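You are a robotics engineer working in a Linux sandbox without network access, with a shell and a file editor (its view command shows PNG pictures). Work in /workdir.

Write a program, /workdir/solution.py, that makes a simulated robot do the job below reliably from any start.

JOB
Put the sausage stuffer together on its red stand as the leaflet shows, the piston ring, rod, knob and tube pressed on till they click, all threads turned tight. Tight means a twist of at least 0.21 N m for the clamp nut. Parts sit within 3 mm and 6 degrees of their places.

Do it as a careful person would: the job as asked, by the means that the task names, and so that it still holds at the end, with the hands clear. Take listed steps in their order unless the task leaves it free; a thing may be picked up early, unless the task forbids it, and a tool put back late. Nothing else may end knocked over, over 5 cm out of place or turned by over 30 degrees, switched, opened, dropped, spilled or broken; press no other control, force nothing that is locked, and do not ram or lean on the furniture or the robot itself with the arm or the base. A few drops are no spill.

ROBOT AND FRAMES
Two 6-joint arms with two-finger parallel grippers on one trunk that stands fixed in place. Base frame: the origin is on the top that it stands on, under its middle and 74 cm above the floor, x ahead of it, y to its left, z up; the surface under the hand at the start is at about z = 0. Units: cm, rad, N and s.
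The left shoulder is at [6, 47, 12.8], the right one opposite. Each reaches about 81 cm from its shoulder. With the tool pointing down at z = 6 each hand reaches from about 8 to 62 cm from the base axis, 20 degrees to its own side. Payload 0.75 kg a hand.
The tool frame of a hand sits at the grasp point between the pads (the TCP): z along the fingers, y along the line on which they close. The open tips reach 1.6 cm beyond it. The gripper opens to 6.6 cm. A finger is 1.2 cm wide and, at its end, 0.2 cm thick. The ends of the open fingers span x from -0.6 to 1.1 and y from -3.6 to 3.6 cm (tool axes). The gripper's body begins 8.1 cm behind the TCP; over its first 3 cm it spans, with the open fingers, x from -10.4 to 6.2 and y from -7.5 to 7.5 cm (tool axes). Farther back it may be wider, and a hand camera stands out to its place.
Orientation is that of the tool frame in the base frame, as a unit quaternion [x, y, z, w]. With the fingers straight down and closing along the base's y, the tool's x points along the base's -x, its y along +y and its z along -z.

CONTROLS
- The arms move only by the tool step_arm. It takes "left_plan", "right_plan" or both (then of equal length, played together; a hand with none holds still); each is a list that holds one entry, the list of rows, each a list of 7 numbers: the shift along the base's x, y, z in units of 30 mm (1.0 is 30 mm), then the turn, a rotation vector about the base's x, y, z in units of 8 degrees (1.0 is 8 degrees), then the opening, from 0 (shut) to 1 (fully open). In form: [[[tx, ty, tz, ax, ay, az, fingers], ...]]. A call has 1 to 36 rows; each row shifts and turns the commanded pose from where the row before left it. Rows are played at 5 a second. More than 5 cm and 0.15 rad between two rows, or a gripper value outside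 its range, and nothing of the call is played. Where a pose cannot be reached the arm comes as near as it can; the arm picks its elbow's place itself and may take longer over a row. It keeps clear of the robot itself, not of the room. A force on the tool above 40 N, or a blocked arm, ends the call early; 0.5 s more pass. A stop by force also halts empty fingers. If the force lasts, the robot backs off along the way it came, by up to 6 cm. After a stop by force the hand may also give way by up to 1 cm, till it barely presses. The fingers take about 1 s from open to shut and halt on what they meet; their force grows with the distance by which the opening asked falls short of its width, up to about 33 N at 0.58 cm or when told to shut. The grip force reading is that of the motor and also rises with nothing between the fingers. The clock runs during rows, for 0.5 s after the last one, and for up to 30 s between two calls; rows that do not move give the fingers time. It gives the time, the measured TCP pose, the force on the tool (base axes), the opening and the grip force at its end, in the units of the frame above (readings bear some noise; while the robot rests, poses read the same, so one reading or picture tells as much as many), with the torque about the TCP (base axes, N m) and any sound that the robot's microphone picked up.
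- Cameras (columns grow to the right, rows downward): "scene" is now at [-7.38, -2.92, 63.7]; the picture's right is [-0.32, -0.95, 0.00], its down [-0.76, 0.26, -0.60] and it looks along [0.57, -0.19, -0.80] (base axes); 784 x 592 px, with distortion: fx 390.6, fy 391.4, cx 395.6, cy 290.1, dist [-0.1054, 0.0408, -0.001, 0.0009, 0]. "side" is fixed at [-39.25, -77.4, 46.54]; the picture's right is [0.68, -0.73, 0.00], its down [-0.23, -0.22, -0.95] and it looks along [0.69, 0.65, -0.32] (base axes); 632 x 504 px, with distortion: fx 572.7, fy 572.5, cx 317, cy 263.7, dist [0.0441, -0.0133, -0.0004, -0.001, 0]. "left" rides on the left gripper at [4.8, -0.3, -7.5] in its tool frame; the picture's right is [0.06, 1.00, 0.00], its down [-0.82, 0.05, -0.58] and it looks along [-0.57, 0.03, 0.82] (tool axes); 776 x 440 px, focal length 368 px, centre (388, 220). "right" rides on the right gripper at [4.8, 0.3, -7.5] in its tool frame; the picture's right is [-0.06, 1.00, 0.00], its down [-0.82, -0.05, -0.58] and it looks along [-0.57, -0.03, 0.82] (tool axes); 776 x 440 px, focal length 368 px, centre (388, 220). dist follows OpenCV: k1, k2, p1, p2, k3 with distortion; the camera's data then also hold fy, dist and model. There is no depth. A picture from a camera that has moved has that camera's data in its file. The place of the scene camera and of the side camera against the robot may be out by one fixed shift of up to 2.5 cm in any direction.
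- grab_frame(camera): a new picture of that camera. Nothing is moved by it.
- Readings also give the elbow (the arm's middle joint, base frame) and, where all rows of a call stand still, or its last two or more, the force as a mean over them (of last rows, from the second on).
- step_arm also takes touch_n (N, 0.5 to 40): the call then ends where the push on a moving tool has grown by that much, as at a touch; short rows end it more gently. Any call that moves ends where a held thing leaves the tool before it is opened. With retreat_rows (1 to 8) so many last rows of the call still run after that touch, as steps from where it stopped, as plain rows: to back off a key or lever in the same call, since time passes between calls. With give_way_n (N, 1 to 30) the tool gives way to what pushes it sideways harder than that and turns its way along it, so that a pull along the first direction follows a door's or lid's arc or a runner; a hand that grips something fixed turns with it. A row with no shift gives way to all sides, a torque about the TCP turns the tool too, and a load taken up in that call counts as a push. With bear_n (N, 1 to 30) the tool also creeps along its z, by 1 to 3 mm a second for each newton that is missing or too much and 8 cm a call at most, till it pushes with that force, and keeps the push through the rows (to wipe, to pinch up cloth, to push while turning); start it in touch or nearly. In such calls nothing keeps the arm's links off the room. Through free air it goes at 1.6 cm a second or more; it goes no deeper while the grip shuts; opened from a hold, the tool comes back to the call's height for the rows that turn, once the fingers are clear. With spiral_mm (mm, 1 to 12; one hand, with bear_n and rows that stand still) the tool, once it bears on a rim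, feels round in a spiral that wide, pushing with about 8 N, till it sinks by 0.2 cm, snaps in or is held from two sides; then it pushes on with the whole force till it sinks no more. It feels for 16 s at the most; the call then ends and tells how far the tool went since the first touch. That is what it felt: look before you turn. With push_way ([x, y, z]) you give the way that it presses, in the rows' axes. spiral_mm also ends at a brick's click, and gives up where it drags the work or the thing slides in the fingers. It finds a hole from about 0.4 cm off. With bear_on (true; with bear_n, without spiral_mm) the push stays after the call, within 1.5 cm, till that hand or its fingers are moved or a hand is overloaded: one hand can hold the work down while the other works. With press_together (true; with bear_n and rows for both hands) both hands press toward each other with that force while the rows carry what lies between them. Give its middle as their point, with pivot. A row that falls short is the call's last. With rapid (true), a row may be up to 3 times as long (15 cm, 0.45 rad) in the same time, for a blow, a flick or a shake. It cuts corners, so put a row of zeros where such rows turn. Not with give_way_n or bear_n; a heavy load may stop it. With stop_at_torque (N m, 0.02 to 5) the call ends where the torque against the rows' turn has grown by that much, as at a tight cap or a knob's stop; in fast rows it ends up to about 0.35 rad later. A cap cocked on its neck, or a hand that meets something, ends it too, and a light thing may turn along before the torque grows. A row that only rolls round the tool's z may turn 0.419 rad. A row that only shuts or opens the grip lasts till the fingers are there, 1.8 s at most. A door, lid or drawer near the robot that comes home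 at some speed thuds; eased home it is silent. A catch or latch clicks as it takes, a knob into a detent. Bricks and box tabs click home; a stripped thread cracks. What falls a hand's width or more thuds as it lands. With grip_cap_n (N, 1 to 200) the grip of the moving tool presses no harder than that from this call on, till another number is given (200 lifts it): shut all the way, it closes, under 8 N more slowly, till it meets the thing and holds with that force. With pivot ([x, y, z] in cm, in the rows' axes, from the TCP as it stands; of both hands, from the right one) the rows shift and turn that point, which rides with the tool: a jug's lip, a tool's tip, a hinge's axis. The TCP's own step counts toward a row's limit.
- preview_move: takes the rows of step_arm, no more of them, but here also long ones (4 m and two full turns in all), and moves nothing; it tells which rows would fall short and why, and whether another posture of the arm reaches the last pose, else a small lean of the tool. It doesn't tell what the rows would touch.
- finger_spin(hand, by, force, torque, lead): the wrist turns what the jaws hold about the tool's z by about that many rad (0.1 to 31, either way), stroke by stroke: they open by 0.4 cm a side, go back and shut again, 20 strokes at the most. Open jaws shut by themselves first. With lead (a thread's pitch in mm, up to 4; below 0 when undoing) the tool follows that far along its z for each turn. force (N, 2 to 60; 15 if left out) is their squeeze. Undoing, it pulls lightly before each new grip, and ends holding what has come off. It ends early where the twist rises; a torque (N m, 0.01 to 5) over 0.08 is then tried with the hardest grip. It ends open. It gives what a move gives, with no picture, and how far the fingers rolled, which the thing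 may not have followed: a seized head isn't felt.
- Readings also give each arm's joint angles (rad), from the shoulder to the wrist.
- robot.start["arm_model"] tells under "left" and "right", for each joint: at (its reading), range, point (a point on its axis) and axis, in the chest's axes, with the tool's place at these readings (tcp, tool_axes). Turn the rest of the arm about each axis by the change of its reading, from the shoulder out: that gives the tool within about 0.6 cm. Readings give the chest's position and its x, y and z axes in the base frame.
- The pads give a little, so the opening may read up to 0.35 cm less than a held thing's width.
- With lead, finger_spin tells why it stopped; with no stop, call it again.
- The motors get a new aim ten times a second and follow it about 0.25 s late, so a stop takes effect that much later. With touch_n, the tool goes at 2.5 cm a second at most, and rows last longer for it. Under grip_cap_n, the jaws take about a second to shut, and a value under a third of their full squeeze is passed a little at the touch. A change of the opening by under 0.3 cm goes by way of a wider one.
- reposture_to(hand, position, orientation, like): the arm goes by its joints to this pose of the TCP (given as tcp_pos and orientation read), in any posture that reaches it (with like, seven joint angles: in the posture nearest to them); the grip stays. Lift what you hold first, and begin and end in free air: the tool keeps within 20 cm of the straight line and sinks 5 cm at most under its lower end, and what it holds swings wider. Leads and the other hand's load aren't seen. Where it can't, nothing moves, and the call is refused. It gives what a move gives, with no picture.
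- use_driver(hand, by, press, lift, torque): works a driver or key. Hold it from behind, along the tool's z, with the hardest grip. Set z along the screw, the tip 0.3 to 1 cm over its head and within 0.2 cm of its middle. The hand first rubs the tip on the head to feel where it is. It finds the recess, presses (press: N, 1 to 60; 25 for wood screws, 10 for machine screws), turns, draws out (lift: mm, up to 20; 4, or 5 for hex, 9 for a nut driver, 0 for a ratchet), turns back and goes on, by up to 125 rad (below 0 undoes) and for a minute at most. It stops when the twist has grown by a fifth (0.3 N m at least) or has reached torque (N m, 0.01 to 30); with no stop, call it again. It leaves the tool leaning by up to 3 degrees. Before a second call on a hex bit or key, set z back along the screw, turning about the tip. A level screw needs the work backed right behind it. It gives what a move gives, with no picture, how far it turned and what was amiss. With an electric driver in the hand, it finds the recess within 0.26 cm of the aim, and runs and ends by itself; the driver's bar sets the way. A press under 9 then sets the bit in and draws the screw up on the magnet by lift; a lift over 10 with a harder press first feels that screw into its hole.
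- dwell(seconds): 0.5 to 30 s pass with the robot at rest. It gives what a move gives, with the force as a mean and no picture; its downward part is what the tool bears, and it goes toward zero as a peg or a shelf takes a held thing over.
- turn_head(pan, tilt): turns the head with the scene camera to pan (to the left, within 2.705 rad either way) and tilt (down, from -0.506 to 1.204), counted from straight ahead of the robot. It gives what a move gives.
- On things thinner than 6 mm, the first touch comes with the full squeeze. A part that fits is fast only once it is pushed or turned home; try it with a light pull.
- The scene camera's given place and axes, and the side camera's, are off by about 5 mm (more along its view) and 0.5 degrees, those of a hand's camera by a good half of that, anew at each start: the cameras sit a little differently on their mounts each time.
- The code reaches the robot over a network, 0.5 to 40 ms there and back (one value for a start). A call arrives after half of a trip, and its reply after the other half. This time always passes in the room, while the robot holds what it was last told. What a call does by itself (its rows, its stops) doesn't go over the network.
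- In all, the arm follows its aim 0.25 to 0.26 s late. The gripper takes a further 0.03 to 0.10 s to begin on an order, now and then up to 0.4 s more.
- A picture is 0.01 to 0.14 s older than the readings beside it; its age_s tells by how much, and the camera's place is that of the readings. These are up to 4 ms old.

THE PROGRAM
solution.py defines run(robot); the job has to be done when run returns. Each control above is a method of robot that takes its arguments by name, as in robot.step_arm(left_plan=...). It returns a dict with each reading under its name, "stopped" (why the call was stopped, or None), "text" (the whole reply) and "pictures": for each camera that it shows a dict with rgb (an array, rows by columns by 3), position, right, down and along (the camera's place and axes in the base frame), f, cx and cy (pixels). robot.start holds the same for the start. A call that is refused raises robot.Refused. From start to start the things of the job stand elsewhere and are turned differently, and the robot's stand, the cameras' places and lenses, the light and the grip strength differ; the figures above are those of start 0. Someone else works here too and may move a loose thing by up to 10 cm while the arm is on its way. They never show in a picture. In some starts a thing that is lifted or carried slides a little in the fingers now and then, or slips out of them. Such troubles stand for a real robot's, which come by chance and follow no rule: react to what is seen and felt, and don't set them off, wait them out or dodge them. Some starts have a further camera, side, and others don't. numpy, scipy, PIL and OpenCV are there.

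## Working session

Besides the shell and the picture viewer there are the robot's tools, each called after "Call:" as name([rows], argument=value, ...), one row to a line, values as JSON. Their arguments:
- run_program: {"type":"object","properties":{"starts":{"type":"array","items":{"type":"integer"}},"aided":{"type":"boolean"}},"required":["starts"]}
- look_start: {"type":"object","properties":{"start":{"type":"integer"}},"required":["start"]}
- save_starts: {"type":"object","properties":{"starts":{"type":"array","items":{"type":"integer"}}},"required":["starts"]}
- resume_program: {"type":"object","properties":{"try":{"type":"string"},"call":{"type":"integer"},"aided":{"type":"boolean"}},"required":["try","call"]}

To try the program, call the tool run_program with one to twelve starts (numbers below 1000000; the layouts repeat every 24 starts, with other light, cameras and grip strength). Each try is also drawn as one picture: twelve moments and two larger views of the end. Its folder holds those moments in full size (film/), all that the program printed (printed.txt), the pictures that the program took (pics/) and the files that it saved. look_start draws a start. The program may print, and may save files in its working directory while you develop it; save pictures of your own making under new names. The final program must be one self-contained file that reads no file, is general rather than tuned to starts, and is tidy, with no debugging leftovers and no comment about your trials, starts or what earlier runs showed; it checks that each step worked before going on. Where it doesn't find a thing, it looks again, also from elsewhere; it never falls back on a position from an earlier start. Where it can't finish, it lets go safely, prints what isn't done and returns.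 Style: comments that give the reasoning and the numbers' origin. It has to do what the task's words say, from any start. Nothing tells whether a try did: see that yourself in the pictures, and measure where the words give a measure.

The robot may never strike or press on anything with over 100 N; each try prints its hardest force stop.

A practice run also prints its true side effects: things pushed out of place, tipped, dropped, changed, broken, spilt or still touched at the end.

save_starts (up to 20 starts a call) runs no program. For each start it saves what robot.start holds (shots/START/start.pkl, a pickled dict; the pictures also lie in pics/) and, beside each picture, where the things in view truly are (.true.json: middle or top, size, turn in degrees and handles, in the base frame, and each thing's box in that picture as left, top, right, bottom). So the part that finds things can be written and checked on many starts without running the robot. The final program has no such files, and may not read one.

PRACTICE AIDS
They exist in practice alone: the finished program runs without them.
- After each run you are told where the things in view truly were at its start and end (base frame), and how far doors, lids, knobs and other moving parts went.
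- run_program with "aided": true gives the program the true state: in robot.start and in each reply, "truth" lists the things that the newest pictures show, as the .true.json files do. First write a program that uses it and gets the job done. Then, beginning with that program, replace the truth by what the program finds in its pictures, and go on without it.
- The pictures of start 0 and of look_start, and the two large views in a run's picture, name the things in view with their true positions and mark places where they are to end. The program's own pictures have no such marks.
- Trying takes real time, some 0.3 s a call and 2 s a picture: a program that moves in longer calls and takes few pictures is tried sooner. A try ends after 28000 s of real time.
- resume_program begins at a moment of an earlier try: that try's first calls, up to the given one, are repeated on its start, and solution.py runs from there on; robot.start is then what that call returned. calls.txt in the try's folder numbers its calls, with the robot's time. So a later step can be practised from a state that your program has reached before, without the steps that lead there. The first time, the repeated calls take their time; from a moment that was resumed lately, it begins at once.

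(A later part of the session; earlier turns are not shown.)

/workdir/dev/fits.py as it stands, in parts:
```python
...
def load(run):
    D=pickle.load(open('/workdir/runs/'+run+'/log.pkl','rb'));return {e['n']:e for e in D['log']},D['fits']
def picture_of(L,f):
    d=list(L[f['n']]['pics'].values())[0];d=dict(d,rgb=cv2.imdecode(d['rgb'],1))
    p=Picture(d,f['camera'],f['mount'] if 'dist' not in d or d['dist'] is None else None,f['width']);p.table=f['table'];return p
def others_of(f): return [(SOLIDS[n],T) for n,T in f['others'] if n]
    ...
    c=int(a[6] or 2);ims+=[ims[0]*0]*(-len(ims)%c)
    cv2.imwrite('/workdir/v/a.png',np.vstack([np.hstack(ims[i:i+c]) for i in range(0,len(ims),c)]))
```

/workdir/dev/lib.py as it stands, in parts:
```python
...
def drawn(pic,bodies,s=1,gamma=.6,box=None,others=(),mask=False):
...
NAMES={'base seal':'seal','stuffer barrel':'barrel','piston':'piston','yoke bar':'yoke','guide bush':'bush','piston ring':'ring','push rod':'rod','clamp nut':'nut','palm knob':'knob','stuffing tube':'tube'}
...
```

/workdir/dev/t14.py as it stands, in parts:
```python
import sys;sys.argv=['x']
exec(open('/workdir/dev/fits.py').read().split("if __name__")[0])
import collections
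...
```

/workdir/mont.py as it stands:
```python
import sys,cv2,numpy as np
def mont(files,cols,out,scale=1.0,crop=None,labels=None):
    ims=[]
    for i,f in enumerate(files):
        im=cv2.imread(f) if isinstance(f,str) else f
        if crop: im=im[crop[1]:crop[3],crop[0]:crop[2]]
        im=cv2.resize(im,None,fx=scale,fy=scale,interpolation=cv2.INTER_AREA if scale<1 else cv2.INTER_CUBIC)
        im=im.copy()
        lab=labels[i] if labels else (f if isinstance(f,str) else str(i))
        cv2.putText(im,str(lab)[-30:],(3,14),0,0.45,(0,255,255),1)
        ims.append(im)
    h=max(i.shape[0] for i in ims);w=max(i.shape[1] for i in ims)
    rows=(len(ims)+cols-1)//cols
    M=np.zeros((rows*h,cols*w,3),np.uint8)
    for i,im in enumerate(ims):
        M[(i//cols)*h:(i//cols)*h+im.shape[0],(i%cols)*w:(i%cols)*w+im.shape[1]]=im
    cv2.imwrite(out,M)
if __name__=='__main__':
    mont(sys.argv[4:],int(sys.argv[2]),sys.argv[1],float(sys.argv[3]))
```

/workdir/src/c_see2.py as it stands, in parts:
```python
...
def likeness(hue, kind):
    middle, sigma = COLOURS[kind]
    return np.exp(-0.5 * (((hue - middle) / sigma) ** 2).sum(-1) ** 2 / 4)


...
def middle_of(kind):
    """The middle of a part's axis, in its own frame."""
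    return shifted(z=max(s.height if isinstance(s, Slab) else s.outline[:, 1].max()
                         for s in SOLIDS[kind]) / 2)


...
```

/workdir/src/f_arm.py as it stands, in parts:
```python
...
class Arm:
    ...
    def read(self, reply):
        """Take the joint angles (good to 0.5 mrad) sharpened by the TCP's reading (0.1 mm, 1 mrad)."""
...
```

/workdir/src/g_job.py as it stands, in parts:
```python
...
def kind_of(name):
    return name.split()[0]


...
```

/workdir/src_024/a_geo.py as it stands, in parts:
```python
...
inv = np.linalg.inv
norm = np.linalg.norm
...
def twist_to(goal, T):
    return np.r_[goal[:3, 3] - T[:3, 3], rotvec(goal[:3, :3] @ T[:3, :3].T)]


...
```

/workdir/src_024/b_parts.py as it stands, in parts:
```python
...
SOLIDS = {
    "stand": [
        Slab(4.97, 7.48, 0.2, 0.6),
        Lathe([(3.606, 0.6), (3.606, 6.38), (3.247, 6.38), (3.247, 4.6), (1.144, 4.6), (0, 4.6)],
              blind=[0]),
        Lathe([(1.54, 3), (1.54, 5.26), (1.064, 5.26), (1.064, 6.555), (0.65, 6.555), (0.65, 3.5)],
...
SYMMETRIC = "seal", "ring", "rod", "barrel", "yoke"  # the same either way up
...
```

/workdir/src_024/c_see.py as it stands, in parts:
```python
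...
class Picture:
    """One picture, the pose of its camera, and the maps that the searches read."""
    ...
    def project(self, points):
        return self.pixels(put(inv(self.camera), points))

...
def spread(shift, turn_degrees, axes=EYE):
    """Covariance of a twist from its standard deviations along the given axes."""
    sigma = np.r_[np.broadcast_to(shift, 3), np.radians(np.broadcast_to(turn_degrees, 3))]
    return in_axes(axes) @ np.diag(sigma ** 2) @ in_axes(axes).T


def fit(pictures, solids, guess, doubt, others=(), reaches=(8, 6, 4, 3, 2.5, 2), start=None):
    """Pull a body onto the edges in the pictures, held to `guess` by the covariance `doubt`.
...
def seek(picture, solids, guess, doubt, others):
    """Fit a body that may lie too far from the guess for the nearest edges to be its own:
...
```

```bash
cd /workdir && cat > /tmp/t1.py <<'E'
__name__='x'
exec(open('/workdir/dev/fits.py').read())
ims=[]
for run in sorted(os.listdir('runs')):
    if not run.startswith(('025','024')): continue
    L,F=load(run)
    for f in F:
        if f['who']=='confirm' and f['n']:
            p=picture_of(L,f);so=SOLIDS[f['name']];o=others_of(f)
            if f['share']>0.7: continue
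            out=[]
            for sz,tl in (0.01,0.3),(0.08,1),(0.2,2):
                T,s=seek(p,so,f['guess'],spread([.45,.45,sz],[tl,tl,3]),o);d=twist_to(T,f['guess'])
                out.append(f"{s:.2f} {d[:3]*10} {np.degrees(d[3:5])}")
                if f['share']<0.53 and f['name']!='barrel' and sz!=0.08 and run.startswith('025'):
                    im=drawn(p,[(so,T)],3,box=45,others=o);cv2.putText(im,f"{run[4:]} {sz} {s:.2f}",(3,14),0,.45,(0,255,0));ims.append(im)
            print(run[-3:],f['name'],f['guess'][:2,3].round(0),*out,sep=' | ')
c=6;ims+=[ims[0]*0]*(-len(ims)%c)
cv2.imwrite('/workdir/v/a.png',np.vstack([np.hstack(ims[i:i+c]) for i in range(0,len(ims),c)]))
E
python /tmp/t1.py 2>&1 | sed 's/  */ /g' | grep -v barrel
```

```text
100 | nut | [22. -6.] | 0.57 [ 0.23 -0.71 0.02] [ 0.05 -0.09] | 0.67 [ 0.33 -0.7 0.39] [ 1.09 -0.66] | 0.74 [0.48 0.73 0.04] [ 7.21 -1.76]
100 | nut | [46. 5.] | 0.58 [-1.28 -1.82 -0.04] [-0.14 0.12] | 0.62 [-0.61 -1.14 -1.3 ] [-0.58 0.24] | 0.60 [-0.3 -0.93 -1.79] [-1.01 0.1 ]
101 | nut | [17. 0.] | 0.65 [-0.1 -0.68 -0.03] [-0.03 -0.02] | 0.67 [ 0.19 -0.31 -0.76] [ 0.53 -0.61] | 0.71 [ 0.37 1.27 -1.63] [ 6.43 -1.6 ]
102 | nut | [28. 2.] | 0.52 [-1.26 -0.1 -0.02] [ 0.09 -0.04] | 0.64 [-1.68 -0.53 -2.8 ] [ 0.54 -0.06] | 0.72 [-0.38 1.18 -4.94] [ 5.18 -3.78]
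102 | tube | [ 49. -24.] | 0.56 [-2.99 -1.18 -0.01] [ 0.03 -0.11] | 0.63 [-2.08 -0.89 -0.54] [ 0.41 -1.58] | 0.65 [-0.17 -0.47 -3.26] [-0.19 0.78]
104 | nut | [24. 9.] | 0.47 [-1.62 -1.62 -0.04] [-0.06 0.01] | 0.67 [-1.27 -0.34 -2.59] [-0.21 0.62] | 0.69 [-0.81 0.73 -4.54] [ 0.47 -0.49]
104 | knob | [ 41. -20.] | 0.09 [12.6 -7.24 0. ] [0.01 0.02] | 0.09 [12.42 6.49 0.42] [-0.14 0.08] | 0.08 [11.48 4.03 1.84] [-0.07 0.6 ]
105 | nut | [13. -9.] | 0.63 [ 1.33 -1.03 -0.03] [-0.11 -0.02] | 0.67 [ 1.67 -1.13 -0.5 ] [-0.87 0.52] | 0.72 [ 1.65 -1.24 -0.64] [-1.96 0.48]
105 | nut | [ 13. -15.] | 0.64 [4.66 0.05 0.06] [ 0.06 -0.14] | 0.69 [ 4.56 -0.53 1.34] [-0.29 -0.88] | 0.77 [ 4.49 -0.4 3.19] [ 5.54 -2.8 ]
106 | piston | [48. 4.] | 0.48 [-1.05 -5.43 -0.06] [0.01 0.11] | 0.72 [-0.94 -0.38 -3.18] [ 1.53 -0.02] | 0.75 [-0.91 0.39 -3.67] [ 1.76 -0.08]
106 | nut | [ 19. -13.] | 0.62 [-1.25 0.01 0.01] [ 0.06 -0.04] | 0.61 [-1.19 0.17 0. ] [ 0.8 -0.3] | 0.66 [-0.65 1.26 -0.25] [ 6.03 -2.58]
108 | knob | [20. -2.] | 0.11 [-9.89 -3.02 0. ] [-0.02 0.03] | 0.11 [-9.83 -3.34 0.02] [-0.3 0.29] | 0.11 [-9.46 -4.57 0.3 ] [-0.97 0.69]
108 | tube | [ 48. -33.] | 0.59 [-3.35 1.62 -0. ] [-0.01 0.04] | 0.68 [-3.17 1.49 -0.14] [ 0.18 -1.77] | 0.68 [-3.06 1.51 -0.13] [ 0.22 -2.25]
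109 | nut | [25. -9.] | 0.65 [-0.17 0.59 0.02] [ 0.13 -0.05] | 0.70 [-0.17 0.6 0.38] [ 0.93 -0.59] | 0.74 [ 0.4 1.37 -0.11] [ 3.5 -2.5]
110 | nut | [ 22. -22.] | 0.05 [ 6.14 8.54 -0. ] [-0.01 0.01] | 0.05 [ 5.23 13.04 0. ] [-0.17 0.91] | 0.15 [ 4.58 12.98 0.14] [-1.09 3.6 ]
110 | tube | [18. -3.] | 0.58 [-0.94 0.81 -0. ] [-0.06 0.09] | 0.61 [-0.67 1.47 -0.57] [-0.1 0.15] | 0.66 [-0.23 2.25 -1.43] [-0.16 0.16]
111 | nut | [ 43. -23.] | 0.61 [0.12 0.02 0.03] [ 0.06 -0.01] | 0.65 [-0.2 -0.11 0.79] [ 0.18 -0.18] | 0.65 [0.14 0.34 0.99] [ 2.71 -2.81]
102 | seal | [ 19. -40.] | 0.49 [-1.63 -0.6 -0.3 ] [-0. 0.87] | 0.92 [-0.77 -0.54 -3.81] [ 0. -1.57] | 0.92 [-0.73 -0.52 -4.02] [ 0.12 -2.04]
102 | bush | [46. 6.] | 0.46 [-0.38 -0.69 -0.02] [-0. -0.02] | 0.97 [-1.12 -0.88 -5.38] [-0.66 0.1 ] | 0.97 [-1.22 -0.93 -7.14] [-0.96 0.42]
102 | bush | [46. 6.] | 0.31 [-3.57 0.36 -0.03] [-0.06 0.17] | 0.78 [ 0.91 1.3 -5.49] [-0.18 0.46] | 0.79 [ 1.63 1.44 -6.09] [-0.1 -0. ]
102 | bush | [46. 6.] | 0.48 [-0.49 -0.56 -0.04] [ 0.01 -0.02] | 0.99 [-0.94 -0.95 -4.7 ] [-0.61 0.05] | 0.99 [-1. -1.23 -5.94] [-1.52 0.32]
102 | nut | [28. 2.] | 0.57 [-1.86 -1.58 -0.05] [-0.08 -0. ] | 0.70 [-1.47 -0.95 -1.93] [ 0.45 -0.21] | 0.76 [-0.26 0.6 -3.68] [ 4.89 -3.89]
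102 | nut | [ 30. -27.] | 0.68 [-0.9 0.02 -0.06] [-0.09 0.03] | 0.81 [-1.04 -0.97 -2.27] [-1.61 -0.42] | 0.87 [-1.25 -1.59 -3.01] [-3.84 -0.05]
102 | knob | [38. -2.] | 0.51 [-0.84 -0.93 -0. ] [0.18 0.11] | 0.92 [-0.98 -0.11 -5.54] [2.3 0.3] | 1.00 [-0.96 0.83 -6.17] [4.28 0.22]
102 | tube | [ 49. -24.] | 0.54 [-3.38 -2.01 -0.07] [ 0.04 -0.16] | 0.66 [-1.31 -1.21 -1.85] [ 0.48 -1.86] | 0.66 [-1.06 -1.16 -2.14] [ 0.6 -2.12]
103 | nut | [ 21. -24.] | 0.70 [-0.42 0.25 -0.01] [0.07 0.03] | 0.69 [-0.29 0.26 -0.51] [0.62 0.09] | 0.68 [ 0.15 0.29 -0.98] [ 1.07 -1.09]
103 | tube | [ 43. -26.] | 0.55 [-2.31 -0.45 0.02] [ 0.01 -0.03] | 0.54 [-1.91 -0.33 0.01] [ 0.44 -0.94] | 0.54 [-1.32 -0.15 -0.19] [ 1.1 -2.31]
107 | nut | [ 24. -17.] | 0.67 [ 0.35 -0.74 -0.04] [-0.09 -0.19] | 0.81 [-0.02 -1. -1.32] [-0.9 -0.53] | 0.78 [-0.23 -0.9 -1.86] [-0.82 -0.35]
107 | nut | [14. 10.] | 0.62 [-0.03 -2.64 -0.04] [ 0.03 -0.04] | 0.67 [ 0.09 -2.08 -1.58] [ 0.21 -0.37] | 0.72 [-0.11 -1.14 -3.39] [0.12 0.37]
110 | tube | [ 43. -25.] | 0.60 [-0.39 -0.19 -0.05] [ 0.06 -0.07] | 0.83 [-0.11 0.07 -1.75] [ 0.76 -1. ] | 0.90 [ 0.22 0.44 -3.31] [ 0.74 -0.98]
110 | tube | [22. -3.] | 0.65 [-0.19 -0.47 0.02] [-0.13 0.05] | 0.54 [-0.32 -0.19 -0.26] [-0.47 0.17] | 0.63 [ 0.01 2.01 -1.98] [-0.18 0.01]
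112 | seal | [ 27. -44.] | 0.61 [ 0.35 -0.4 -0.36] [-0.25 0.55] | 0.84 [ 0.92 -0.26 -2.4 ] [ 0.33 -1.54] | 0.85 [ 0.98 -0.26 -2.59] [ 0.42 -1.95]
112 | bush | [46. 5.] | 0.44 [-2.39 -3.03 -0.04] [ 0.22 -0.23] | 0.78 [-0.62 -1.57 -3.63] [ 0.84 -0.74] | 0.81 [-0.35 -1.33 -4.01] [ 1.01 -0.99]
112 | nut | [ 32. -33.] | 0.54 [ 0.41 -0.12 0.01] [-0.05 -0.03] | 0.52 [ 0.22 -0.26 0.37] [-0.49 -0.05] | 0.58 [ 0.24 -0.35 0.64] [-0.54 -1.46]
112 | nut | [ 24. -15.] | 0.64 [-0.51 -1.25 -0.02] [-0.02 0.03] | 0.65 [-0.38 -0.94 -0.69] [0.37 0.12] | 0.66 [ 0.26 -0.07 -1.83] [ 2.47 -1.29]
112 | tube | [ 50. -32.] | 0.44 [-3.01 -1.15 -0.06] [ 0.03 -0.09] | 0.55 [-1.26 -0.55 -2.05] [ 0.3 -0.9] | 0.61 [-0.37 -0.21 -3.37] [ 0.15 -0.44]
113 | nut | [ 45. -12.] | 0.69 [-1.15 -0.5 -0.02] [-0.09 -0.01] | 0.76 [-0.79 -0.16 -1.24] [-0.79 0.24] | 0.72 [-0.47 0.21 -2.2 ] [-0.62 0.22]
114 | tube | [ 40. -34.] | 0.49 [-5.14 1.6 -0.01] [0. 0.07] | 0.59 [-4.97 1.65 -0.51] [0.06 1.32] | 0.66 [-5.45 1.49 -0.17] [ 0.01 -1.38]
116 | nut | [ 38. -33.] | 0.62 [-1.33 0.06 0.02] [-0.03 -0.07] | 0.66 [-1.07 -0.1 0.05] [-0.66 -1.06] | 0.75 [ 0.16 -0.44 -0.37] [-1.81 -5.65]
116 | nut | [36. -4.] | 0.67 [-0.43 0.75 -0. ] [-0.06 0.02] | 0.68 [-0.26 0.52 -0.69] [ 1.43 -0.05] | 0.71 [-0.24 0.93 -0.22] [ 2.25 -1.05]
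117 | piston | [29. 6.] | 0.63 [-1.25 -0.64 -0.24] [ 0.59 -0.3 ] | 0.90 [-1.07 -0.3 -2.99] [ 0.31 -0.05] | 0.90 [-1.05 -0.29 -3.07] [ 0.31 -0.04]
117 | ring | [ 30. -39.] | 0.69 [2.39 0.59 0.26] [-0.51 -0.92] | 0.82 [2.27 0.9 1.83] [ 0.58 -1.26] | 0.82 [2.26 0.91 1.93] [ 0.89 -1.36]
117 | tube | [ 41. -23.] | 0.69 [-0.63 -0.39 -0.02] [ 0.19 -0.28] | 0.86 [-0.23 -0.06 -0.69] [ 0.63 -0.92] | 0.85 [-0.09 0.04 -0.97] [ 0.79 -1.17]
117 | tube | [16. -4.] | 0.67 [ 2.93 -3.52 0.01] [0.07 0.04] | 0.64 [ 2.98 -3.82 0.39] [0.45 0.25] | 0.62 [ 2.82 -3.56 -0.3 ] [-2.47 -1.21]
118 | nut | [44. -5.] | 0.52 [-0.99 -1.56 -0.03] [-0.08 0.06] | 0.70 [-0.11 -0.39 -2.76] [-1.32 0.71] | 0.66 [ 0.14 -0.03 -3.52] [-1.07 0.46]
118 | nut | [34. 10.] | 0.44 [-0.87 -2.48 -0.04] [-0.13 0.13] | 0.59 [-0.01 -1.36 -2.26] [-1.61 0.34] | 0.60 [ 0.55 -0.81 -3.38] [-1.93 -0.24]
118 | nut | [34. 10.] | 0.42 [-1.54 0.09 -0.08] [-0.14 0.21] | 0.59 [-0.23 0.69 -2.11] [-0.8 0.74] | 0.63 [ 0.46 0.9 -2.91] [-1.75 0.37]
118 | knob | [24. 2.] | 0.65 [ 0.31 -1.52 -0.17] [-0.26 -0.01] | 0.95 [ 0.62 -0.31 -2.63] [ 1.23 -0.43] | 0.93 [ 0.72 0.12 -2.96] [ 2.02 -0.57]
119 | seal | [ 26. -40.] | 0.58 [ 0.32 -0.33 -0.32] [-0.05 0.39] | 0.87 [ 1. -0.27 -2.19] [ 0.33 -1.68] | 0.89 [ 1.05 -0.28 -2.35] [ 0.39 -2.01]
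119 | piston | [27. -5.] | 0.17 [-4.23 10.97 0.01] [-0.05 0.14] | 0.18 [-2.46 13.58 -1.67] [-0.96 0.41] | 0.17 [-2.71 14.29 -3.57] [1.47 1.62]
119 | nut | [35. 6.] | 0.48 [-1.02 -2.93 -0.05] [-0.12 0.04] | 0.63 [-0.51 -2.12 -2.12] [-0.84 0.23] | 0.69 [ 0.09 -1.01 -4.08] [-2.46 1.1 ]
119 | nut | [ 23. -29.] | 0.66 [ 0.06 -0.99 -0.04] [-0.1 0. ] | 0.74 [ 0.34 -0.95 -1.21] [-1.43 0.3 ] | 0.71 [ 0.41 -0.93 -1.58] [-1.67 0.63]
119 | knob | [42. 2.] | 0.57 [-1.49 -1.06 -0.14] [0.02 0.22] | 0.89 [ 0.46 -0.57 -3.28] [ 0.61 -1.33] | 0.84 [ 1.28 -0.5 -3.88] [ 0.73 -2.66]
```

```bash
cd /workdir && cat > /tmp/t1.py <<'E'
__name__='x'
exec(open('/workdir/dev/fits.py').read())
rows=[]
for run in sorted(os.listdir('runs')):
    if not run.startswith(('025',)): continue
    L,F=load(run)
    for i,f in enumerate(F):
        if f['who']=='confirm' and f['n'] and f['share']>0.45 and f['name'] not in('barrel','rod'):
            p=picture_of(L,f);so=SOLIDS[f['name']];o=others_of(f)
            G=[]
            for g in F[i+1:]:
                if g['who']=='confirm': break
                if g['who']=='firm' and g['name']==f['name']: G.append(g)
            if not G or G[0]['n']-f['n']>12: continue
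            G=G[:3]
            ps=[picture_of(L,g) for g in G]
            for q in ps: q.camera=ps[0].camera
            g=G[0]
            tool=g['camera']@inv(g['mount'])
            T,s,_=fit(ps,so,g['guess'],spread([.2,.06,.3],[.3,.3,1],tool),others_of(g),(14,10,6,4,3,2,2))
            T2,s2=seek(ps[0],so,g['guess'],spread([.2,.06,.3],[.3,.3,1],tool),others_of(g))
            dh=twist_to(T,g['guess'])[2]*10;dh2=twist_to(T2,g['guess'])[2]*10
            out=[]
            for sz,tl in (0.08,0.5),(0.2,0.5):
                T,s1=seek(p,so,f['guess'],spread([.45,.45,sz],[tl,tl,3]),o);out+=[twist_to(T,f['T'])[2]*10,s1]
            rows.append((f['name'],run[-3:],*f['guess'][:2,3].round(0),dh,dh2,s,*out,f['share']))
rows.sort()
for r in rows: print(r[0],r[1],f"({r[2]:.0f},{r[3]:.0f}) hand {r[4]:.1f} {r[5]:.1f} s{r[6]:.2f} | conf {r[7]:.1f} s{r[8]:.2f}  {r[9]:.1f} s{r[10]:.2f} fixed s{r[11]:.2f}")
pickle.dump(rows,open('/tmp/rows.pkl','wb'))
import matplotlib;matplotlib.use('Agg')
E
python /tmp/t1.py 2>&1 | grep -v "^seal\|^ring\|^yoke" | head -90
```

```text
bush 102 (46,6) hand -1.5 -2.0 s0.98 | conf -4.7 s1.00  -6.0 s1.00 fixed s0.48
bush 103 (40,-4) hand -0.7 -0.8 s0.88 | conf -1.7 s0.93  -2.0 s0.91 fixed s0.87
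bush 107 (46,-1) hand -0.3 -0.3 s0.81 | conf -1.3 s0.84  -1.4 s0.85 fixed s0.73
bush 110 (7,-12) hand 2.0 1.9 s0.86 | conf 1.1 s0.91  1.3 s0.91 fixed s0.89
bush 113 (42,1) hand -0.7 -0.8 s0.87 | conf -0.5 s0.91  -0.6 s0.91 fixed s0.90
bush 114 (32,-3) hand -0.8 -0.9 s0.87 | conf -1.8 s0.87  -2.0 s0.87 fixed s0.86
bush 116 (20,-8) hand 0.2 0.1 s0.84 | conf -0.6 s0.91  -0.7 s0.91 fixed s0.91
bush 116 (29,3) hand 1.7 1.6 s0.86 | conf -1.3 s0.88  -1.4 s0.88 fixed s0.85
bush 117 (41,-17) hand 0.6 0.5 s0.85 | conf 0.1 s0.96  0.1 s0.96 fixed s0.96
bush 118 (38,-4) hand -0.8 -1.0 s0.88 | conf -1.7 s0.94  -2.0 s0.94 fixed s0.90
bush 119 (44,-18) hand -0.5 -0.7 s0.92 | conf -1.5 s0.95  -1.8 s0.95 fixed s0.91
knob 102 (38,-2) hand -0.9 -0.9 s0.99 | conf -5.0 s0.95  -5.6 s0.93 fixed s0.51
knob 103 (41,-19) hand -0.0 -0.2 s0.95 | conf -1.8 s0.99  -2.0 s0.99 fixed s0.88
knob 107 (45,9) hand -1.2 -1.3 s1.00 | conf -2.2 s0.91  -2.4 s0.91 fixed s0.72
knob 110 (10,-18) hand 2.0 1.9 s0.96 | conf 0.7 s0.98  0.8 s0.99 fixed s0.95
knob 113 (21,-14) hand 0.8 0.8 s0.95 | conf -0.5 s0.99  -0.5 s0.99 fixed s0.97
knob 114 (35,9) hand 0.6 1.7 s0.65 | conf -1.5 s0.88  -1.7 s0.88 fixed s0.77
knob 116 (44,-10) hand 2.0 1.8 s0.94 | conf -1.7 s0.99  -2.0 s0.99 fixed s0.96
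knob 117 (21,-21) hand 1.6 1.5 s0.95 | conf 0.5 s0.99  0.5 s0.99 fixed s0.99
knob 118 (24,2) hand -1.0 -1.1 s0.93 | conf -2.3 s0.96  -2.5 s0.94 fixed s0.65
knob 119 (42,2) hand 0.1 -0.1 s0.72 | conf -2.8 s0.90  -3.1 s0.91 fixed s0.57
nut 102 (28,2) hand -2.3 -2.6 s0.75 | conf -1.8 s0.69  -2.8 s0.67 fixed s0.57
nut 102 (30,-27) hand -0.8 -3.2 s0.74 | conf -2.8 s0.82  -3.2 s0.82 fixed s0.68
nut 103 (21,-24) hand -0.3 -1.3 s0.52 | conf -0.5 s0.69  -0.2 s0.67 fixed s0.70
nut 103 (27,-4) hand -0.1 0.0 s0.64 | conf -0.1 s0.79  -0.2 s0.80 fixed s0.74
nut 107 (14,10) hand -1.4 -1.7 s0.62 | conf -1.7 s0.73  -3.1 s0.69 fixed s0.62
nut 107 (24,-17) hand -0.0 -0.7 s0.53 | conf -1.4 s0.76  -1.9 s0.80 fixed s0.67
nut 110 (22,-22) hand 1.0 1.5 s0.70 | conf 0.7 s0.86  1.1 s0.85 fixed s0.83
nut 110 (28,-7) hand -0.5 -0.8 s0.57 | conf -1.2 s0.79  -1.7 s0.75 fixed s0.72
nut 112 (24,-15) hand -0.6 -0.9 s0.67 | conf -0.8 s0.65  -1.5 s0.64 fixed s0.64
nut 112 (32,-33) hand -0.4 -0.7 s0.61 | conf 0.5 s0.57  0.8 s0.57 fixed s0.54
nut 113 (31,-4) hand 0.2 0.4 s0.66 | conf 0.5 s0.93  0.8 s0.95 fixed s0.93
nut 113 (45,-12) hand -1.7 -2.2 s0.60 | conf -1.2 s0.76  -2.3 s0.75 fixed s0.69
nut 114 (14,-14) hand 0.7 -0.3 s0.63 | conf -0.9 s0.75  -1.3 s0.76 fixed s0.78
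nut 114 (22,1) hand 2.4 -1.6 s0.52 | conf -1.0 s0.67  -1.6 s0.71 fixed s0.71
nut 116 (36,-4) hand -1.3 -1.2 s0.53 | conf -0.5 s0.67  -0.0 s0.67 fixed s0.67
nut 116 (38,-33) hand -1.4 -2.0 s0.54 | conf 0.2 s0.65  0.2 s0.65 fixed s0.62
nut 117 (10,-18) hand -0.4 -0.9 s0.55 | conf -0.7 s0.74  -1.0 s0.72 fixed s0.74
nut 117 (31,-3) hand 0.5 0.2 s0.81 | conf 0.1 s0.89  0.2 s0.89 fixed s0.87
nut 118 (44,-5) hand -0.4 -0.8 s0.64 | conf -2.8 s0.71  -3.9 s0.69 fixed s0.52
nut 119 (23,-29) hand -0.2 -0.8 s0.66 | conf -1.3 s0.72  -1.9 s0.72 fixed s0.66
nut 119 (35,6) hand 5.4 0.4 s0.33 | conf -2.2 s0.64  -4.3 s0.67 fixed s0.48
piston 102 (11,-15) hand -0.7 -0.8 s0.77 | conf -0.4 s0.88  -0.5 s0.88 fixed s0.88
piston 107 (34,1) hand -0.4 -0.5 s0.83 | conf -1.1 s0.90  -1.2 s0.90 fixed s0.89
piston 110 (25,1) hand 1.0 0.8 s0.74 | conf 0.6 s0.87  0.6 s0.88 fixed s0.88
piston 113 (10,-15) hand 0.7 0.7 s0.79 | conf 0.3 s0.89  0.3 s0.89 fixed s0.89
piston 114 (19,8) hand 4.3 4.0 s0.68 | conf -0.1 s0.86  -0.1 s0.86 fixed s0.86
piston 115 (12,-2) hand 0.5 0.4 s0.81 | conf 0.1 s0.89  0.1 s0.88 fixed s0.89
piston 116 (13,8) hand 0.4 0.4 s0.76 | conf -0.1 s0.92  -0.1 s0.92 fixed s0.92
piston 117 (29,6) hand -1.4 -1.4 s0.80 | conf -2.8 s0.90  -2.8 s0.90 fixed s0.63
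piston 118 (21,-19) hand 0.8 0.7 s0.73 | conf 0.3 s0.87  0.3 s0.87 fixed s0.87
piston 119 (24,3) hand -0.9 -0.8 s0.83 | conf -1.1 s0.96  -1.1 s0.96 fixed s0.91
tube 102 (49,-24) hand -3.0 -2.9 s0.74 | conf -2.1 s0.58  -4.2 s0.61 fixed s0.54
tube 103 (43,-26) hand -1.0 -0.9 s0.65 | conf 0.1 s0.55  -1.8 s0.51 fixed s0.55
tube 107 (45,-23) hand -0.1 0.0 s0.79 | conf -0.4 s0.86  -0.5 s0.85 fixed s0.85
tube 110 (22,-3) hand -0.3 -0.3 s0.78 | conf -0.4 s0.53  -2.0 s0.63 fixed s0.65
tube 110 (43,-25) hand -3.4 -3.2 s0.76 | conf -1.7 s0.78  -3.7 s0.89 fixed s0.60
tube 112 (50,-32) hand 1.7 -0.8 s0.77 | conf -0.8 s0.75  -1.1 s0.78 fixed s0.75
tube 113 (44,-21) hand -2.2 -2.2 s0.87 | conf -0.9 s0.91  -1.3 s0.91 fixed s0.84
tube 114 (40,-34) hand -1.6 -1.6 s0.64 | conf -0.5 s0.58  -2.0 s0.55 fixed s0.49
tube 116 (33,-28) hand -0.6 -0.7 s0.69 | conf -1.5 s0.92  -1.8 s0.91 fixed s0.81
tube 117 (16,-4) hand -1.1 -1.0 s0.72 | conf 0.2 s0.69  -2.2 s0.58 fixed s0.67
tube 117 (41,-23) hand -1.5 -1.4 s0.73 | conf -0.9 s0.84  -1.7 s0.81 fixed s0.69
tube 118 (40,-25) hand 0.9 0.5 s0.81 | conf 0.8 s0.91  0.9 s0.92 fixed s0.86
tube 119 (46,-24) hand 0.1 -0.1 s0.72 | conf -0.8 s0.84  -1.0 s0.85 fixed s0.82
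Traceback (most recent call last):
  File "/tmp/t1.py", line 30, in <module>
    import matplotlib;matplotlib.use('Agg')
    ^^^^^^^^^^^^^^^^^
ModuleNotFoundError: No module named 'matplotlib'
```

```bash
cd /workdir && cat > /tmp/t1.py <<'E'
__name__='x'
exec(open('/workdir/dev/fits.py').read())
R=[]
for run in sorted(os.listdir('runs')):
    if not run.startswith(('025','024')): continue
    L,F=load(run)
    for f in F:
        if f['who']=='confirm' and f['n']:
            if f['share']>0.6: continue
            p=picture_of(L,f);so=SOLIDS[f['name']];o=others_of(f)
            out=[]
            for sz,tl in (0.035,0.5),(0.3,5):
                T,s=seek(p,so,f['guess'],spread([.45,.45,sz],[tl,tl,3]),o);d=twist_to(T,f['guess'])
                out.append(f"{s:.2f} {d[:3]*10} {np.degrees(d[3:5]).round(0)}")
            print(run[-3:],f['name'],f"{f['share']:.2f}",*out,sep=' | ')
E
python /tmp/t1.py 2>&1 | sed 's/  */ /g' | sort -k3,3
```

```text
100 | barrel | 0.57 | 0.57 [-0.26 -0.44 -1.98] [-0. 0.] | 0.57 [ 0.67 0.66 -2.34] [ 0. -0.]
101 | barrel | 0.56 | 0.56 [ 0.28 -2.32 -1.8 ] [-0. 0.] | 0.57 [ 1.07 -1.35 -2.08] [ 0. -0.]
102 | barrel | 0.53 | 0.60 [ 0.2 -0.15 -1.13] [-0. -0.] | 0.59 [ 0.46 -0.15 -1.29] [-0. -0.]
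103 | barrel | 0.57 | 0.56 [-0.76 -1.17 -0.72] [-0. -0.] | 0.56 [-0.52 -0.95 -0.82] [-0. -0.]
103 | barrel | 0.58 | 0.59 [-0.68 -1.38 -1.18] [-0. 0.] | 0.57 [-0.42 -1.05 -1.3 ] [-0. 0.]
104 | barrel | 0.58 | 0.57 [ 0.34 -0.44 -1.92] [ 0. -0.] | 0.58 [ 0.68 0.26 -2.12] [ 1. -0.]
106 | barrel | 0.59 | 0.60 [-1.67 -1.41 -1.05] [0. 0.] | 0.59 [-1.22 -0.82 -1.26] [ 0. -0.]
107 | barrel | 0.58 | 0.58 [-0.23 -0.98 -0.4 ] [-0. -0.] | 0.58 [-0.08 -0.73 -0.46] [ 0. -0.]
107 | barrel | 0.58 | 0.58 [-0.4 -1.23 0. ] [ 0. -0.] | 0.58 [-0.39 -1.19 -0. ] [ 0. -0.]
107 | barrel | 0.59 | 0.59 [0.93 1.16 0.77] [ 0. -0.] | 0.59 [1.73 2.32 0.71] [ 1. -1.]
108 | barrel | 0.57 | 0.56 [ 0.43 2.93 -1.57] [ 0. -0.] | 0.58 [ 1.24 3.4 -1.78] [ 0. -1.]
109 | barrel | 0.59 | 0.59 [-0.61 0.35 -0.01] [ 0. -0.] | 0.59 [-0.56 0.42 -0.02] [ 0. -0.]
110 | barrel | 0.57 | 0.56 [ 0.42 -0.9 0.93] [ 1. -0.] | 0.57 [1.31 0.36 0.88] [ 1. -1.]
110 | barrel | 0.57 | 0.58 [ 0.39 -0.67 -0.97] [ 0. -0.] | 0.57 [ 0.66 -0.38 -1.09] [ 0. -0.]
111 | barrel | 0.56 | 0.55 [-0.09 -1.18 -1.03] [ 0. -0.] | 0.55 [ 0.07 -1.03 -1.09] [ 0. -0.]
112 | barrel | 0.53 | 0.53 [ 0.03 -1.31 -0.35] [-0. -0.] | 0.53 [ 0.27 -1.18 -0.42] [-0. -0.]
117 | barrel | 0.54 | 0.59 [-1.78 -2.74 -1.5 ] [-0. 0.] | 0.59 [-1.61 -2.02 -1.7 ] [0. 0.]
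118 | barrel | 0.56 | 0.56 [-0.47 -1.34 -0.14] [-0. -0.] | 0.58 [-0.63 -0.76 -0.23] [0. 0.]
119 | barrel | 0.37 | 0.58 [-0.45 -1.79 -2.32] [-0. 0.] | 0.58 [ 0.1 0.29 -2.58] [ 1. -0.]
119 | barrel | 0.59 | 0.59 [-0.31 -0.13 0.42] [ 0. -0.] | 0.59 [-0.31 -0.13 0.45] [ 0. -0.]
102 | bush | 0.31 | 0.40 [-3.58 0.4 -1.7 ] [-0. 3.] | 0.79 [ 1.81 1.5 -6.23] [-0. -0.]
102 | bush | 0.46 | 0.43 [-0.5 -0.77 -0.38] [-0. -0.] | 0.98 [-1.65 -1.75 -6.86] [-3. 2.]
102 | bush | 0.48 | 0.51 [-1.09 -0.67 -0.83] [-0. 0.] | 0.99 [-1.38 -2.26 -5.69] [-5. 1.]
112 | bush | 0.44 | 0.71 [-1.7 -2.56 -2.19] [-0. 0.] | 0.80 [-0.3 -1.27 -4.09] [ 1. -1.]
102 | knob | 0.51 | 0.71 [-0.43 -1.59 -2.42] [-0. -0.] | 1.00 [-0.98 1.25 -6.36] [5. 0.]
104 | knob | 0.09 | 0.09 [12.51 -7.13 0.05] [0. 0.] | 0.11 [8.96 8.12 5.07] [-3. 2.]
108 | knob | 0.12 | 0.12 [-9.94 -2.97 0.01] [-0. 0.] | 0.11 [-9.3 -4.45 0.35] [-0. 1.]
119 | knob | 0.57 | 0.77 [-1. -0.93 -1.77] [0. 1.] | 0.88 [ 1.18 -0.46 -3.82] [ 1. -2.]
100 | nut | 0.59 | 0.57 [-1.12 -1.68 -0.38] [-0. 0.] | 0.62 [-0.37 -1.03 -1.63] [-1. -0.]
102 | nut | 0.57 | 0.62 [-1.81 -1.45 -0.64] [-0. 0.] | 0.88 [ 0.14 2.21 -4.05] [11. -5.]
110 | nut | 0.05 | 0.05 [ 6.17 8.32 -0. ] [-0. 0.] | 0.11 [ 4.22 10.7 0.22] [-4. 5.]
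112 | nut | 0.54 | 0.54 [ 0.32 -0.16 0.17] [-0. -0.] | 0.58 [1.48 0.03 0.18] [ 1. -7.]
118 | nut | 0.42 | 0.53 [-0.98 0.34 -0.92] [-0. 1.] | 0.65 [ 0.76 1.11 -3.28] [-2. 0.]
118 | nut | 0.44 | 0.51 [-0.81 -2.28 -0.52] [-0. 0.] | 0.61 [ 0.61 -0.84 -3.42] [-2. -1.]
118 | nut | 0.52 | 0.53 [-0.84 -1.27 -0.55] [-0. 0.] | 0.65 [ 0.17 0.07 -3.71] [-1. 1.]
119 | nut | 0.48 | 0.57 [-0.99 -2.85 -0.67] [-0. 0.] | 0.71 [ 0.01 -1.12 -4.02] [-3. 2.]
119 | piston | 0.17 | 0.16 [-2.6 13.58 -0.18] [-0. -0.] | 0.18 [-9.42 7.93 2.5 ] [-9. 1.]
102 | seal | 0.49 | 0.91 [-0.98 -0.59 -3.04] [-0. -0.] | 0.92 [-0.71 -0.51 -4.08] [ 0. -2.]
119 | seal | 0.58 | 0.85 [ 0.86 -0.28 -1.75] [ 0. -1.] | 0.89 [ 1.06 -0.28 -2.38] [ 0. -2.]
102 | tube | 0.54 | 0.60 [-2.72 -1.67 -0.79] [ 0. -1.] | 0.61 [ 0.73 -0.68 -4.56] [0. 0.]
102 | tube | 0.57 | 0.63 [-2.55 -1.02 -0.27] [ 0. -1.] | 0.68 [ 0.02 -0.44 -3.59] [-0. 1.]
103 | tube | 0.55 | 0.55 [-2.33 -0.49 0.09] [ 0. -0.] | 0.58 [-1.73 -0.28 0.2 ] [ 1. -2.]
108 | tube | 0.57 | 0.61 [-3.33 1.64 -0.12] [-0. 0.] | 0.60 [-2.73 1.56 -0.48] [ 0. -3.]
110 | tube | 0.60 | 0.68 [-0.28 -0.1 -0.47] [ 0. -0.] | 0.86 [ 0.37 0.53 -3.28] [ 1. -1.]
112 | tube | 0.44 | 0.51 [-2.35 -0.93 -0.64] [ 0. -1.] | 0.58 [-0.28 -0.11 -3.54] [ 0. -0.]
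114 | tube | 0.49 | 0.49 [-5.06 1.58 -0.09] [0. 0.] | 0.63 [-5.01 1.4 -0.39] [ 1. -2.]
```

```bash
cd /workdir && cat > /tmp/t2.py <<'E'
exec(open('/workdir/dev/lib.py').read())
for f in sorted(glob.glob('runs/026_start*/hunt*.pkl')):
    r=pickle.load(open(f,'rb'));c=r['stand'][:3,3];k=kind_of(r['name'])
    tr={(tuple(np.round(np.array(t["centre"]) - c, 1).tolist()), t["tilt"]) for v in r["views"] for t in v["truth"] if NAMES.get(t["name"]) == k}
    if k=='nut': 
        tr={t for t in tr if not any(kind_of(n)=='nut' and norm((T[:2,3]-c[:2])-t[0][:2])<1 for n,T in r['parts'].items())}
    F=r['found']
    print(f[14:17],f[-5],r['name'],len(r['views']),'seen',None if r['seen'] is None else (r['seen']-c[:2]).round(0),*tr,'F' if F is not None and any(norm((F@middle_of(k))[:3,3]-c-t[0])<1 for t in tr) else ('wrong' if F is not None else ''))
E
python /tmp/t2.py | sed 's/  */ /g;s/, / /g'
```

```text
120 1 knob 8 seen [-1. 0.] ((-28.0 9.0 2.0) 61) F
120 2 knob 3 seen [-29. 11.] ((-28.0 9.0 2.0) 61) F
120 3 knob 2 seen [-28. 9.] ((-28.0 9.0 2.0) 61) F
120 4 tube 2 seen [12. -9.] ((14.0 -5.9 1.2) 96) F
121 1 yoke 3 seen [-2. -1.] ((-13.7 -2.9 0.6) 180) wrong
121 2 bush 2 seen [-9. 13.] ((-7.3 18.5 1.0) 0) wrong
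121 3 bush 9 seen [-0. -0.] ((-1.4 0.2 18.7) 0) wrong
121 4 nut 1 3 seen [ 0. -5.] ((-1.3 -5.2 20.3) 0) ((-30.0 -11.8 0.8) 180) 
121 5 nut 2 3 seen [-12. -5.] ((-1.3 -5.2 20.3) 0) ((-30.0 -11.8 0.8) 180) 
121 6 knob 3 seen [0. 0.] ((-1.3 0.3 22.5) 0) 
121 7 tube 3 seen [-9. 0.] ((-15.4 -1.4 1.2) 95) 
122 1 seal 18 seen [ 1. -3.] ((-60.6 30.6 -71.0) 90) ((-67.5 28.4 -71.0) 90) 
122 2 piston 3 seen [-7. 4.] ((-10.1 4.5 1.7) 180) 
122 3 ring 3 seen [-0. -0.] ((0.6 1.0 6.1) 151) 
122 4 yoke 3 seen [-8. -1.] ((-11.9 1.3 0.6) 180) 
122 5 bush 3 seen [-14. 27.] ((-20.3 31.1 1.0) 0) 
122 6 nut 1 1 seen [-5. 27.] ((9.1 11.6 0.8) 0) ((-5.7 27.2 0.8) 0) 
122 7 nut 2 3 seen [4. 8.] ((-5.7 27.2 0.8) 0) ((-17.3 23.3 0.8) 0) 
122 8 knob 3 seen [7. 0.] ((6.1 0.9 1.7) 0) 
122 9 tube 3 seen [0. 1.] ((-17.3 13.3 1.2) 95) 
123 1 piston 18 seen [ 0. -0.] ((-0.2 1.0 6.8) 0) 
123 2 ring 3 seen [ -6. -27.] ((-5.0 -25.9 2.1) 0) 
123 3 yoke 3 seen [0. 0.] ((-0.3 1.2 21.4) 0) 
123 4 bush 0 seen None wrong
124 1 seal 18 seen [-0. 0.] ((-1.1 2.0 6.7) 180) 
124 2 piston 3 seen [-6. 4.] ((-8.6 12.4 1.8) 121) 
124 3 ring 3 seen [ 2. -14.] ((8.4 -10.9 0.4) 180) 
124 4 yoke 3 seen [ 0. -0.] ((-0.0 0.3 20.5) 13) 
124 5 bush 2 seen [-5. 26.] ((-5.1 26.5 1.0) 0) 
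124 6 nut 1 3 seen [-0. -5.] ((-0.2 -5.2 20.3) 0) 
124 7 nut 2 3 seen [-0. 5.] ((-0.2 -5.2 20.3) 0) ((-0.2 5.6 20.3) 0) 
124 8 knob 3 seen [-12. -8.] ((-12.1 -8.0 1.7) 0) 
124 9 tube 3 seen [-9. 0.] ((-13.8 -0.5 1.2) 95) 
125 1 piston 2 seen [-19. 5.] ((-19.9 4.6 1.7) 0) F
125 2 ring 2 seen [ 8. -21.] ((8.6 -20.1 0.4) 0) F
125 3 yoke 10 seen [-0. 0.] ((-14.8 -2.6 2.0) 90) wrong
125 4 bush 3 seen [-3. 11.] ((-3.8 11.6 1.0) 0) 
125 5 nut 1 3 seen [-0. -4.] ((-1.1 -2.0 18.4) 180) 
125 6 nut 2 3 seen [5. 9.] ((-1.1 -2.0 18.4) 180) ((13.9 -1.7 0.8) 0) 
125 7 knob 3 seen [-10. -11.] ((-10.6 -10.4 1.7) 0) 
125 8 tube 3 seen [ 1. -14.] ((-3.2 -19.0 1.2) 95) 
126 1 seal 2 seen [ -5. -11.] ((-8.2 -17.0 0.3) 180) F
126 0 knob 9 seen [-0. -0.] ((0.5 -0.8 23.0) 19) ((0.2 -0.3 22.5) 0) wrong
126 1 knob 18 seen [-16. -26.] ((0.2 -0.3 22.5) 0) 
126 2 tube 3 seen [-6. 1.] ((-3.8 4.3 4.1) 57) 
126 2 piston 2 seen [-20. 2.] ((-18.8 1.6 1.7) 0) F
126 3 ring 2 seen [ 0. -8.] ((1.8 -20.7 0.9) 169) F
126 4 ring 5 seen [ 2. -21.] ((1.8 -20.7 0.9) 169) F
126 5 yoke 2 seen [-2. 2.] ((-15.5 0.7 0.6) 0) F
126 6 bush 2 seen [6. 7.] ((15.3 -16.3 1.2) 64) F
126 7 bush 2 seen [ 15. -16.] ((15.3 -16.3 1.2) 64) F
126 8 nut 1 2 seen [ -5. -12.] ((-4.8 -11.9 0.8) 0) F
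126 9 nut 2 2 seen [-6. 16.] ((0.9 12.3 0.8) 0) F
127 1 piston 18 seen [ 0. -0.] ((-0.2 0.1 6.8) 0) 
127 2 ring 3 seen [ 2. -23.] ((1.7 -22.5 2.1) 0) 
127 3 yoke 3 seen [-2. 0.] ((-21.8 -10.9 0.6) 0) 
127 4 bush 3 seen [ 9. 12.] ((-0.2 16.2 1.0) 0) 
127 5 nut 1 3 seen [-0. -6.] ((-0.5 -5.3 20.9) 15) ((-7.4 -12.5 0.8) 0) 
127 6 nut 2 3 seen [-10. -8.] ((-0.5 -5.3 20.9) 15) ((-7.4 -12.5 0.8) 0) 
127 7 knob 3 seen [-0. 0.] ((-0.4 0.4 10.1) 0) 
127 8 tube 3 seen [-8. 1.] ((-14.6 -1.0 1.2) 95) 
128 1 knob 2 seen [10. -4.] ((10.5 -4.4 1.7) 0) wrong
128 2 tube 2 seen [ -9. -21.] ((-16.2 -22.8 1.2) 95) F
129 1 piston 18 seen [-6. -3.] ((-11.0 -13.5 2.3) 105) 
129 2 ring 3 seen [ 0. -0.] ((-0.5 0.3 5.5) 0) 
129 3 yoke 3 seen [0. 0.] ((11.1 1.7 3.3) 23) 
129 4 bush 3 seen [ 9. 11.] ((7.9 11.1 1.0) 0) 
129 5 nut 1 3 seen [-18. 2.] ((-18.5 2.7 0.8) 0) 
129 6 nut 2 3 seen [-9. 9.] ((-18.5 2.7 0.8) 0) ((-21.0 10.1 0.8) 180) 
129 7 knob 3 seen [0. 0.] ((-0.5 0.4 6.3) 0) 
129 8 tube 3 seen [-9. -0.] ((-12.8 -3.9 1.2) 95) 
130 1 seal 2 seen [ 10. -16.] ((11.6 -14.7 0.3) 0) F
130 2 piston 18 seen [-0. -0.] ((-0.5 0.0 6.8) 0) 
130 3 ring 3 seen [ 5. -25.] ((4.6 -24.7 1.6) 21) 
130 4 yoke 3 seen [-1. -3.] ((-19.3 3.9 0.6) 0) 
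130 5 bush 3 seen [ 0. -0.] ((-0.3 0.1 9.5) 0) 
130 6 nut 1 3 seen [-17. 3.] ((-17.5 9.5 0.8) 0) 
130 7 nut 2 3 seen [-6. 10.] ((-5.9 9.7 0.8) 0) ((-17.5 9.5 0.8) 0) 
130 8 knob 3 seen [-4. 6.] ((-8.7 6.4 2.0) 61) 
130 9 tube 3 seen [13. -5.] ((10.0 -3.9 1.2) 95) 
131 1 seal 2 seen [ 6. -4.] ((7.6 -1.6 0.3) 0) wrong
131 2 piston 2 seen [12. 7.] ((13.4 10.0 1.7) 0) wrong
131 3 ring 2 seen [ -1. -25.] ((-1.2 -24.4 2.1) 0) F
131 4 yoke 2 seen [-18. -14.] ((-18.4 -13.9 0.6) 0) F
131 5 bush 4 seen [-0. 0.] ((-26.8 -5.0 1.2) 64) F
131 6 nut 1 4 seen [-0. -5.] ((-26.7 1.3 0.8) 180) F
131 7 nut 2 3 seen [0. 5.] ((0.9 6.0 20.2) 90) 
131 8 knob 3 seen [1. 2.] ((8.0 8.2 2.2) 97) 
131 9 tube 3 seen [10. -6.] ((2.1 -5.8 1.8) 98) 
```

```bash
cd /workdir && cat > dev/hunts.py <<'E'
exec(open('/workdir/dev/lib.py').read())
import time
def hunts(pat='026_start*'):
    for f in sorted(glob.glob(f'/workdir/runs/{pat}/hunt*.pkl')):
        r=pickle.load(open(f,'rb'))
        if not r['views'] or r['seen'] is None: continue
        r['id']=f.split('start')[1].replace('/hunt','.').replace('.pkl','');k=r['kind']=kind_of(r['name'])
        c=r['stand'][:3,3];ct=min([np.array([x, y, 0]) for x in (35.9, 30.9) for y in (-20.78, -15.78)], key=lambda q: norm(q-c))
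        tr={(tuple(t["centre"]), t["tilt"]) for v in r["views"] for t in v["truth"] if NAMES.get(t["name"]) == k}
        tr=[(np.array(a)-ct+c,b) for a,b in tr]
        r['true']=[t for t in tr if t[0][2]>-1 and not any(kind_of(n)==k and norm(T[:2,3]-t[0][:2])<1.2 for n,T in r['parts'].items())]
        r['others']=[(SOLIDS[kind_of(n)],T) for n,T in r['parts'].items()]+[(SOLIDS['stand'],r['stand'])]
        yield r
def pics(r,n=3):
    out=[]
    for v in r['views'][:n]:
        p=Picture(dict(v['data'],rgb=cv2.imdecode(v['data']['rgb'],1)),v['camera'],v['mount'],v['width']);p.table=v['table'];out.append(p)
    return out
def error(r,T):
    m=(T@middle_of(r['kind']))[:3,3];tilt=np.degrees(np.arccos(np.clip(T[2,2],-1,1)))
    if not r['true']: return 99,99
    t=min(r['true'],key=lambda t:norm(t[0]-m));d=abs(t[1]-tilt)
    if r['kind'] in SYMMETRIC: d=min(d,abs(180-t[1]-tilt))
    if r['kind']=='tube': d=min(d,abs(180-t[1]-tilt)) 
    return norm(t[0]-m),d
E
cat > /tmp/t3.py <<'E'
exec(open('/workdir/dev/hunts.py').read())
want=sys.argv[1].split(',');ims=[]
for r in hunts():
    if r['id'] in want:
        for p in pics(r):
            im=(255*(p.rgb[...,::-1]/255.)**.7).astype(np.uint8)
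            L=likeness(p.hue-p.table,r['kind'])*p.open
            for t in r['true']: cv2.circle(im,tuple(np.int32(p.project(t[0]))),50,(0,255,0),1)
            cv2.putText(im,r['id']+r['name'],(3,25),0,1,(0,255,0),2)
            ims.append(np.hstack([cv2.resize(im,None,fx=.4,fy=.4,interpolation=cv2.INTER_AREA),cv2.resize(np.uint8(np.dstack([L]*3)*255),None,fx=.4,fy=.4,interpolation=cv2.INTER_AREA)]))
c=3;ims+=[ims[0]*0]*(-len(ims)%c)
cv2.imwrite('/workdir/v/a.png',np.vstack([np.hstack(ims[i:i+c]) for i in range(0,len(ims),c)]))
E
python /tmp/t3.py 122.3,124.2,124.4,127.5,129.1,131.8
```

```text
(no output)
```

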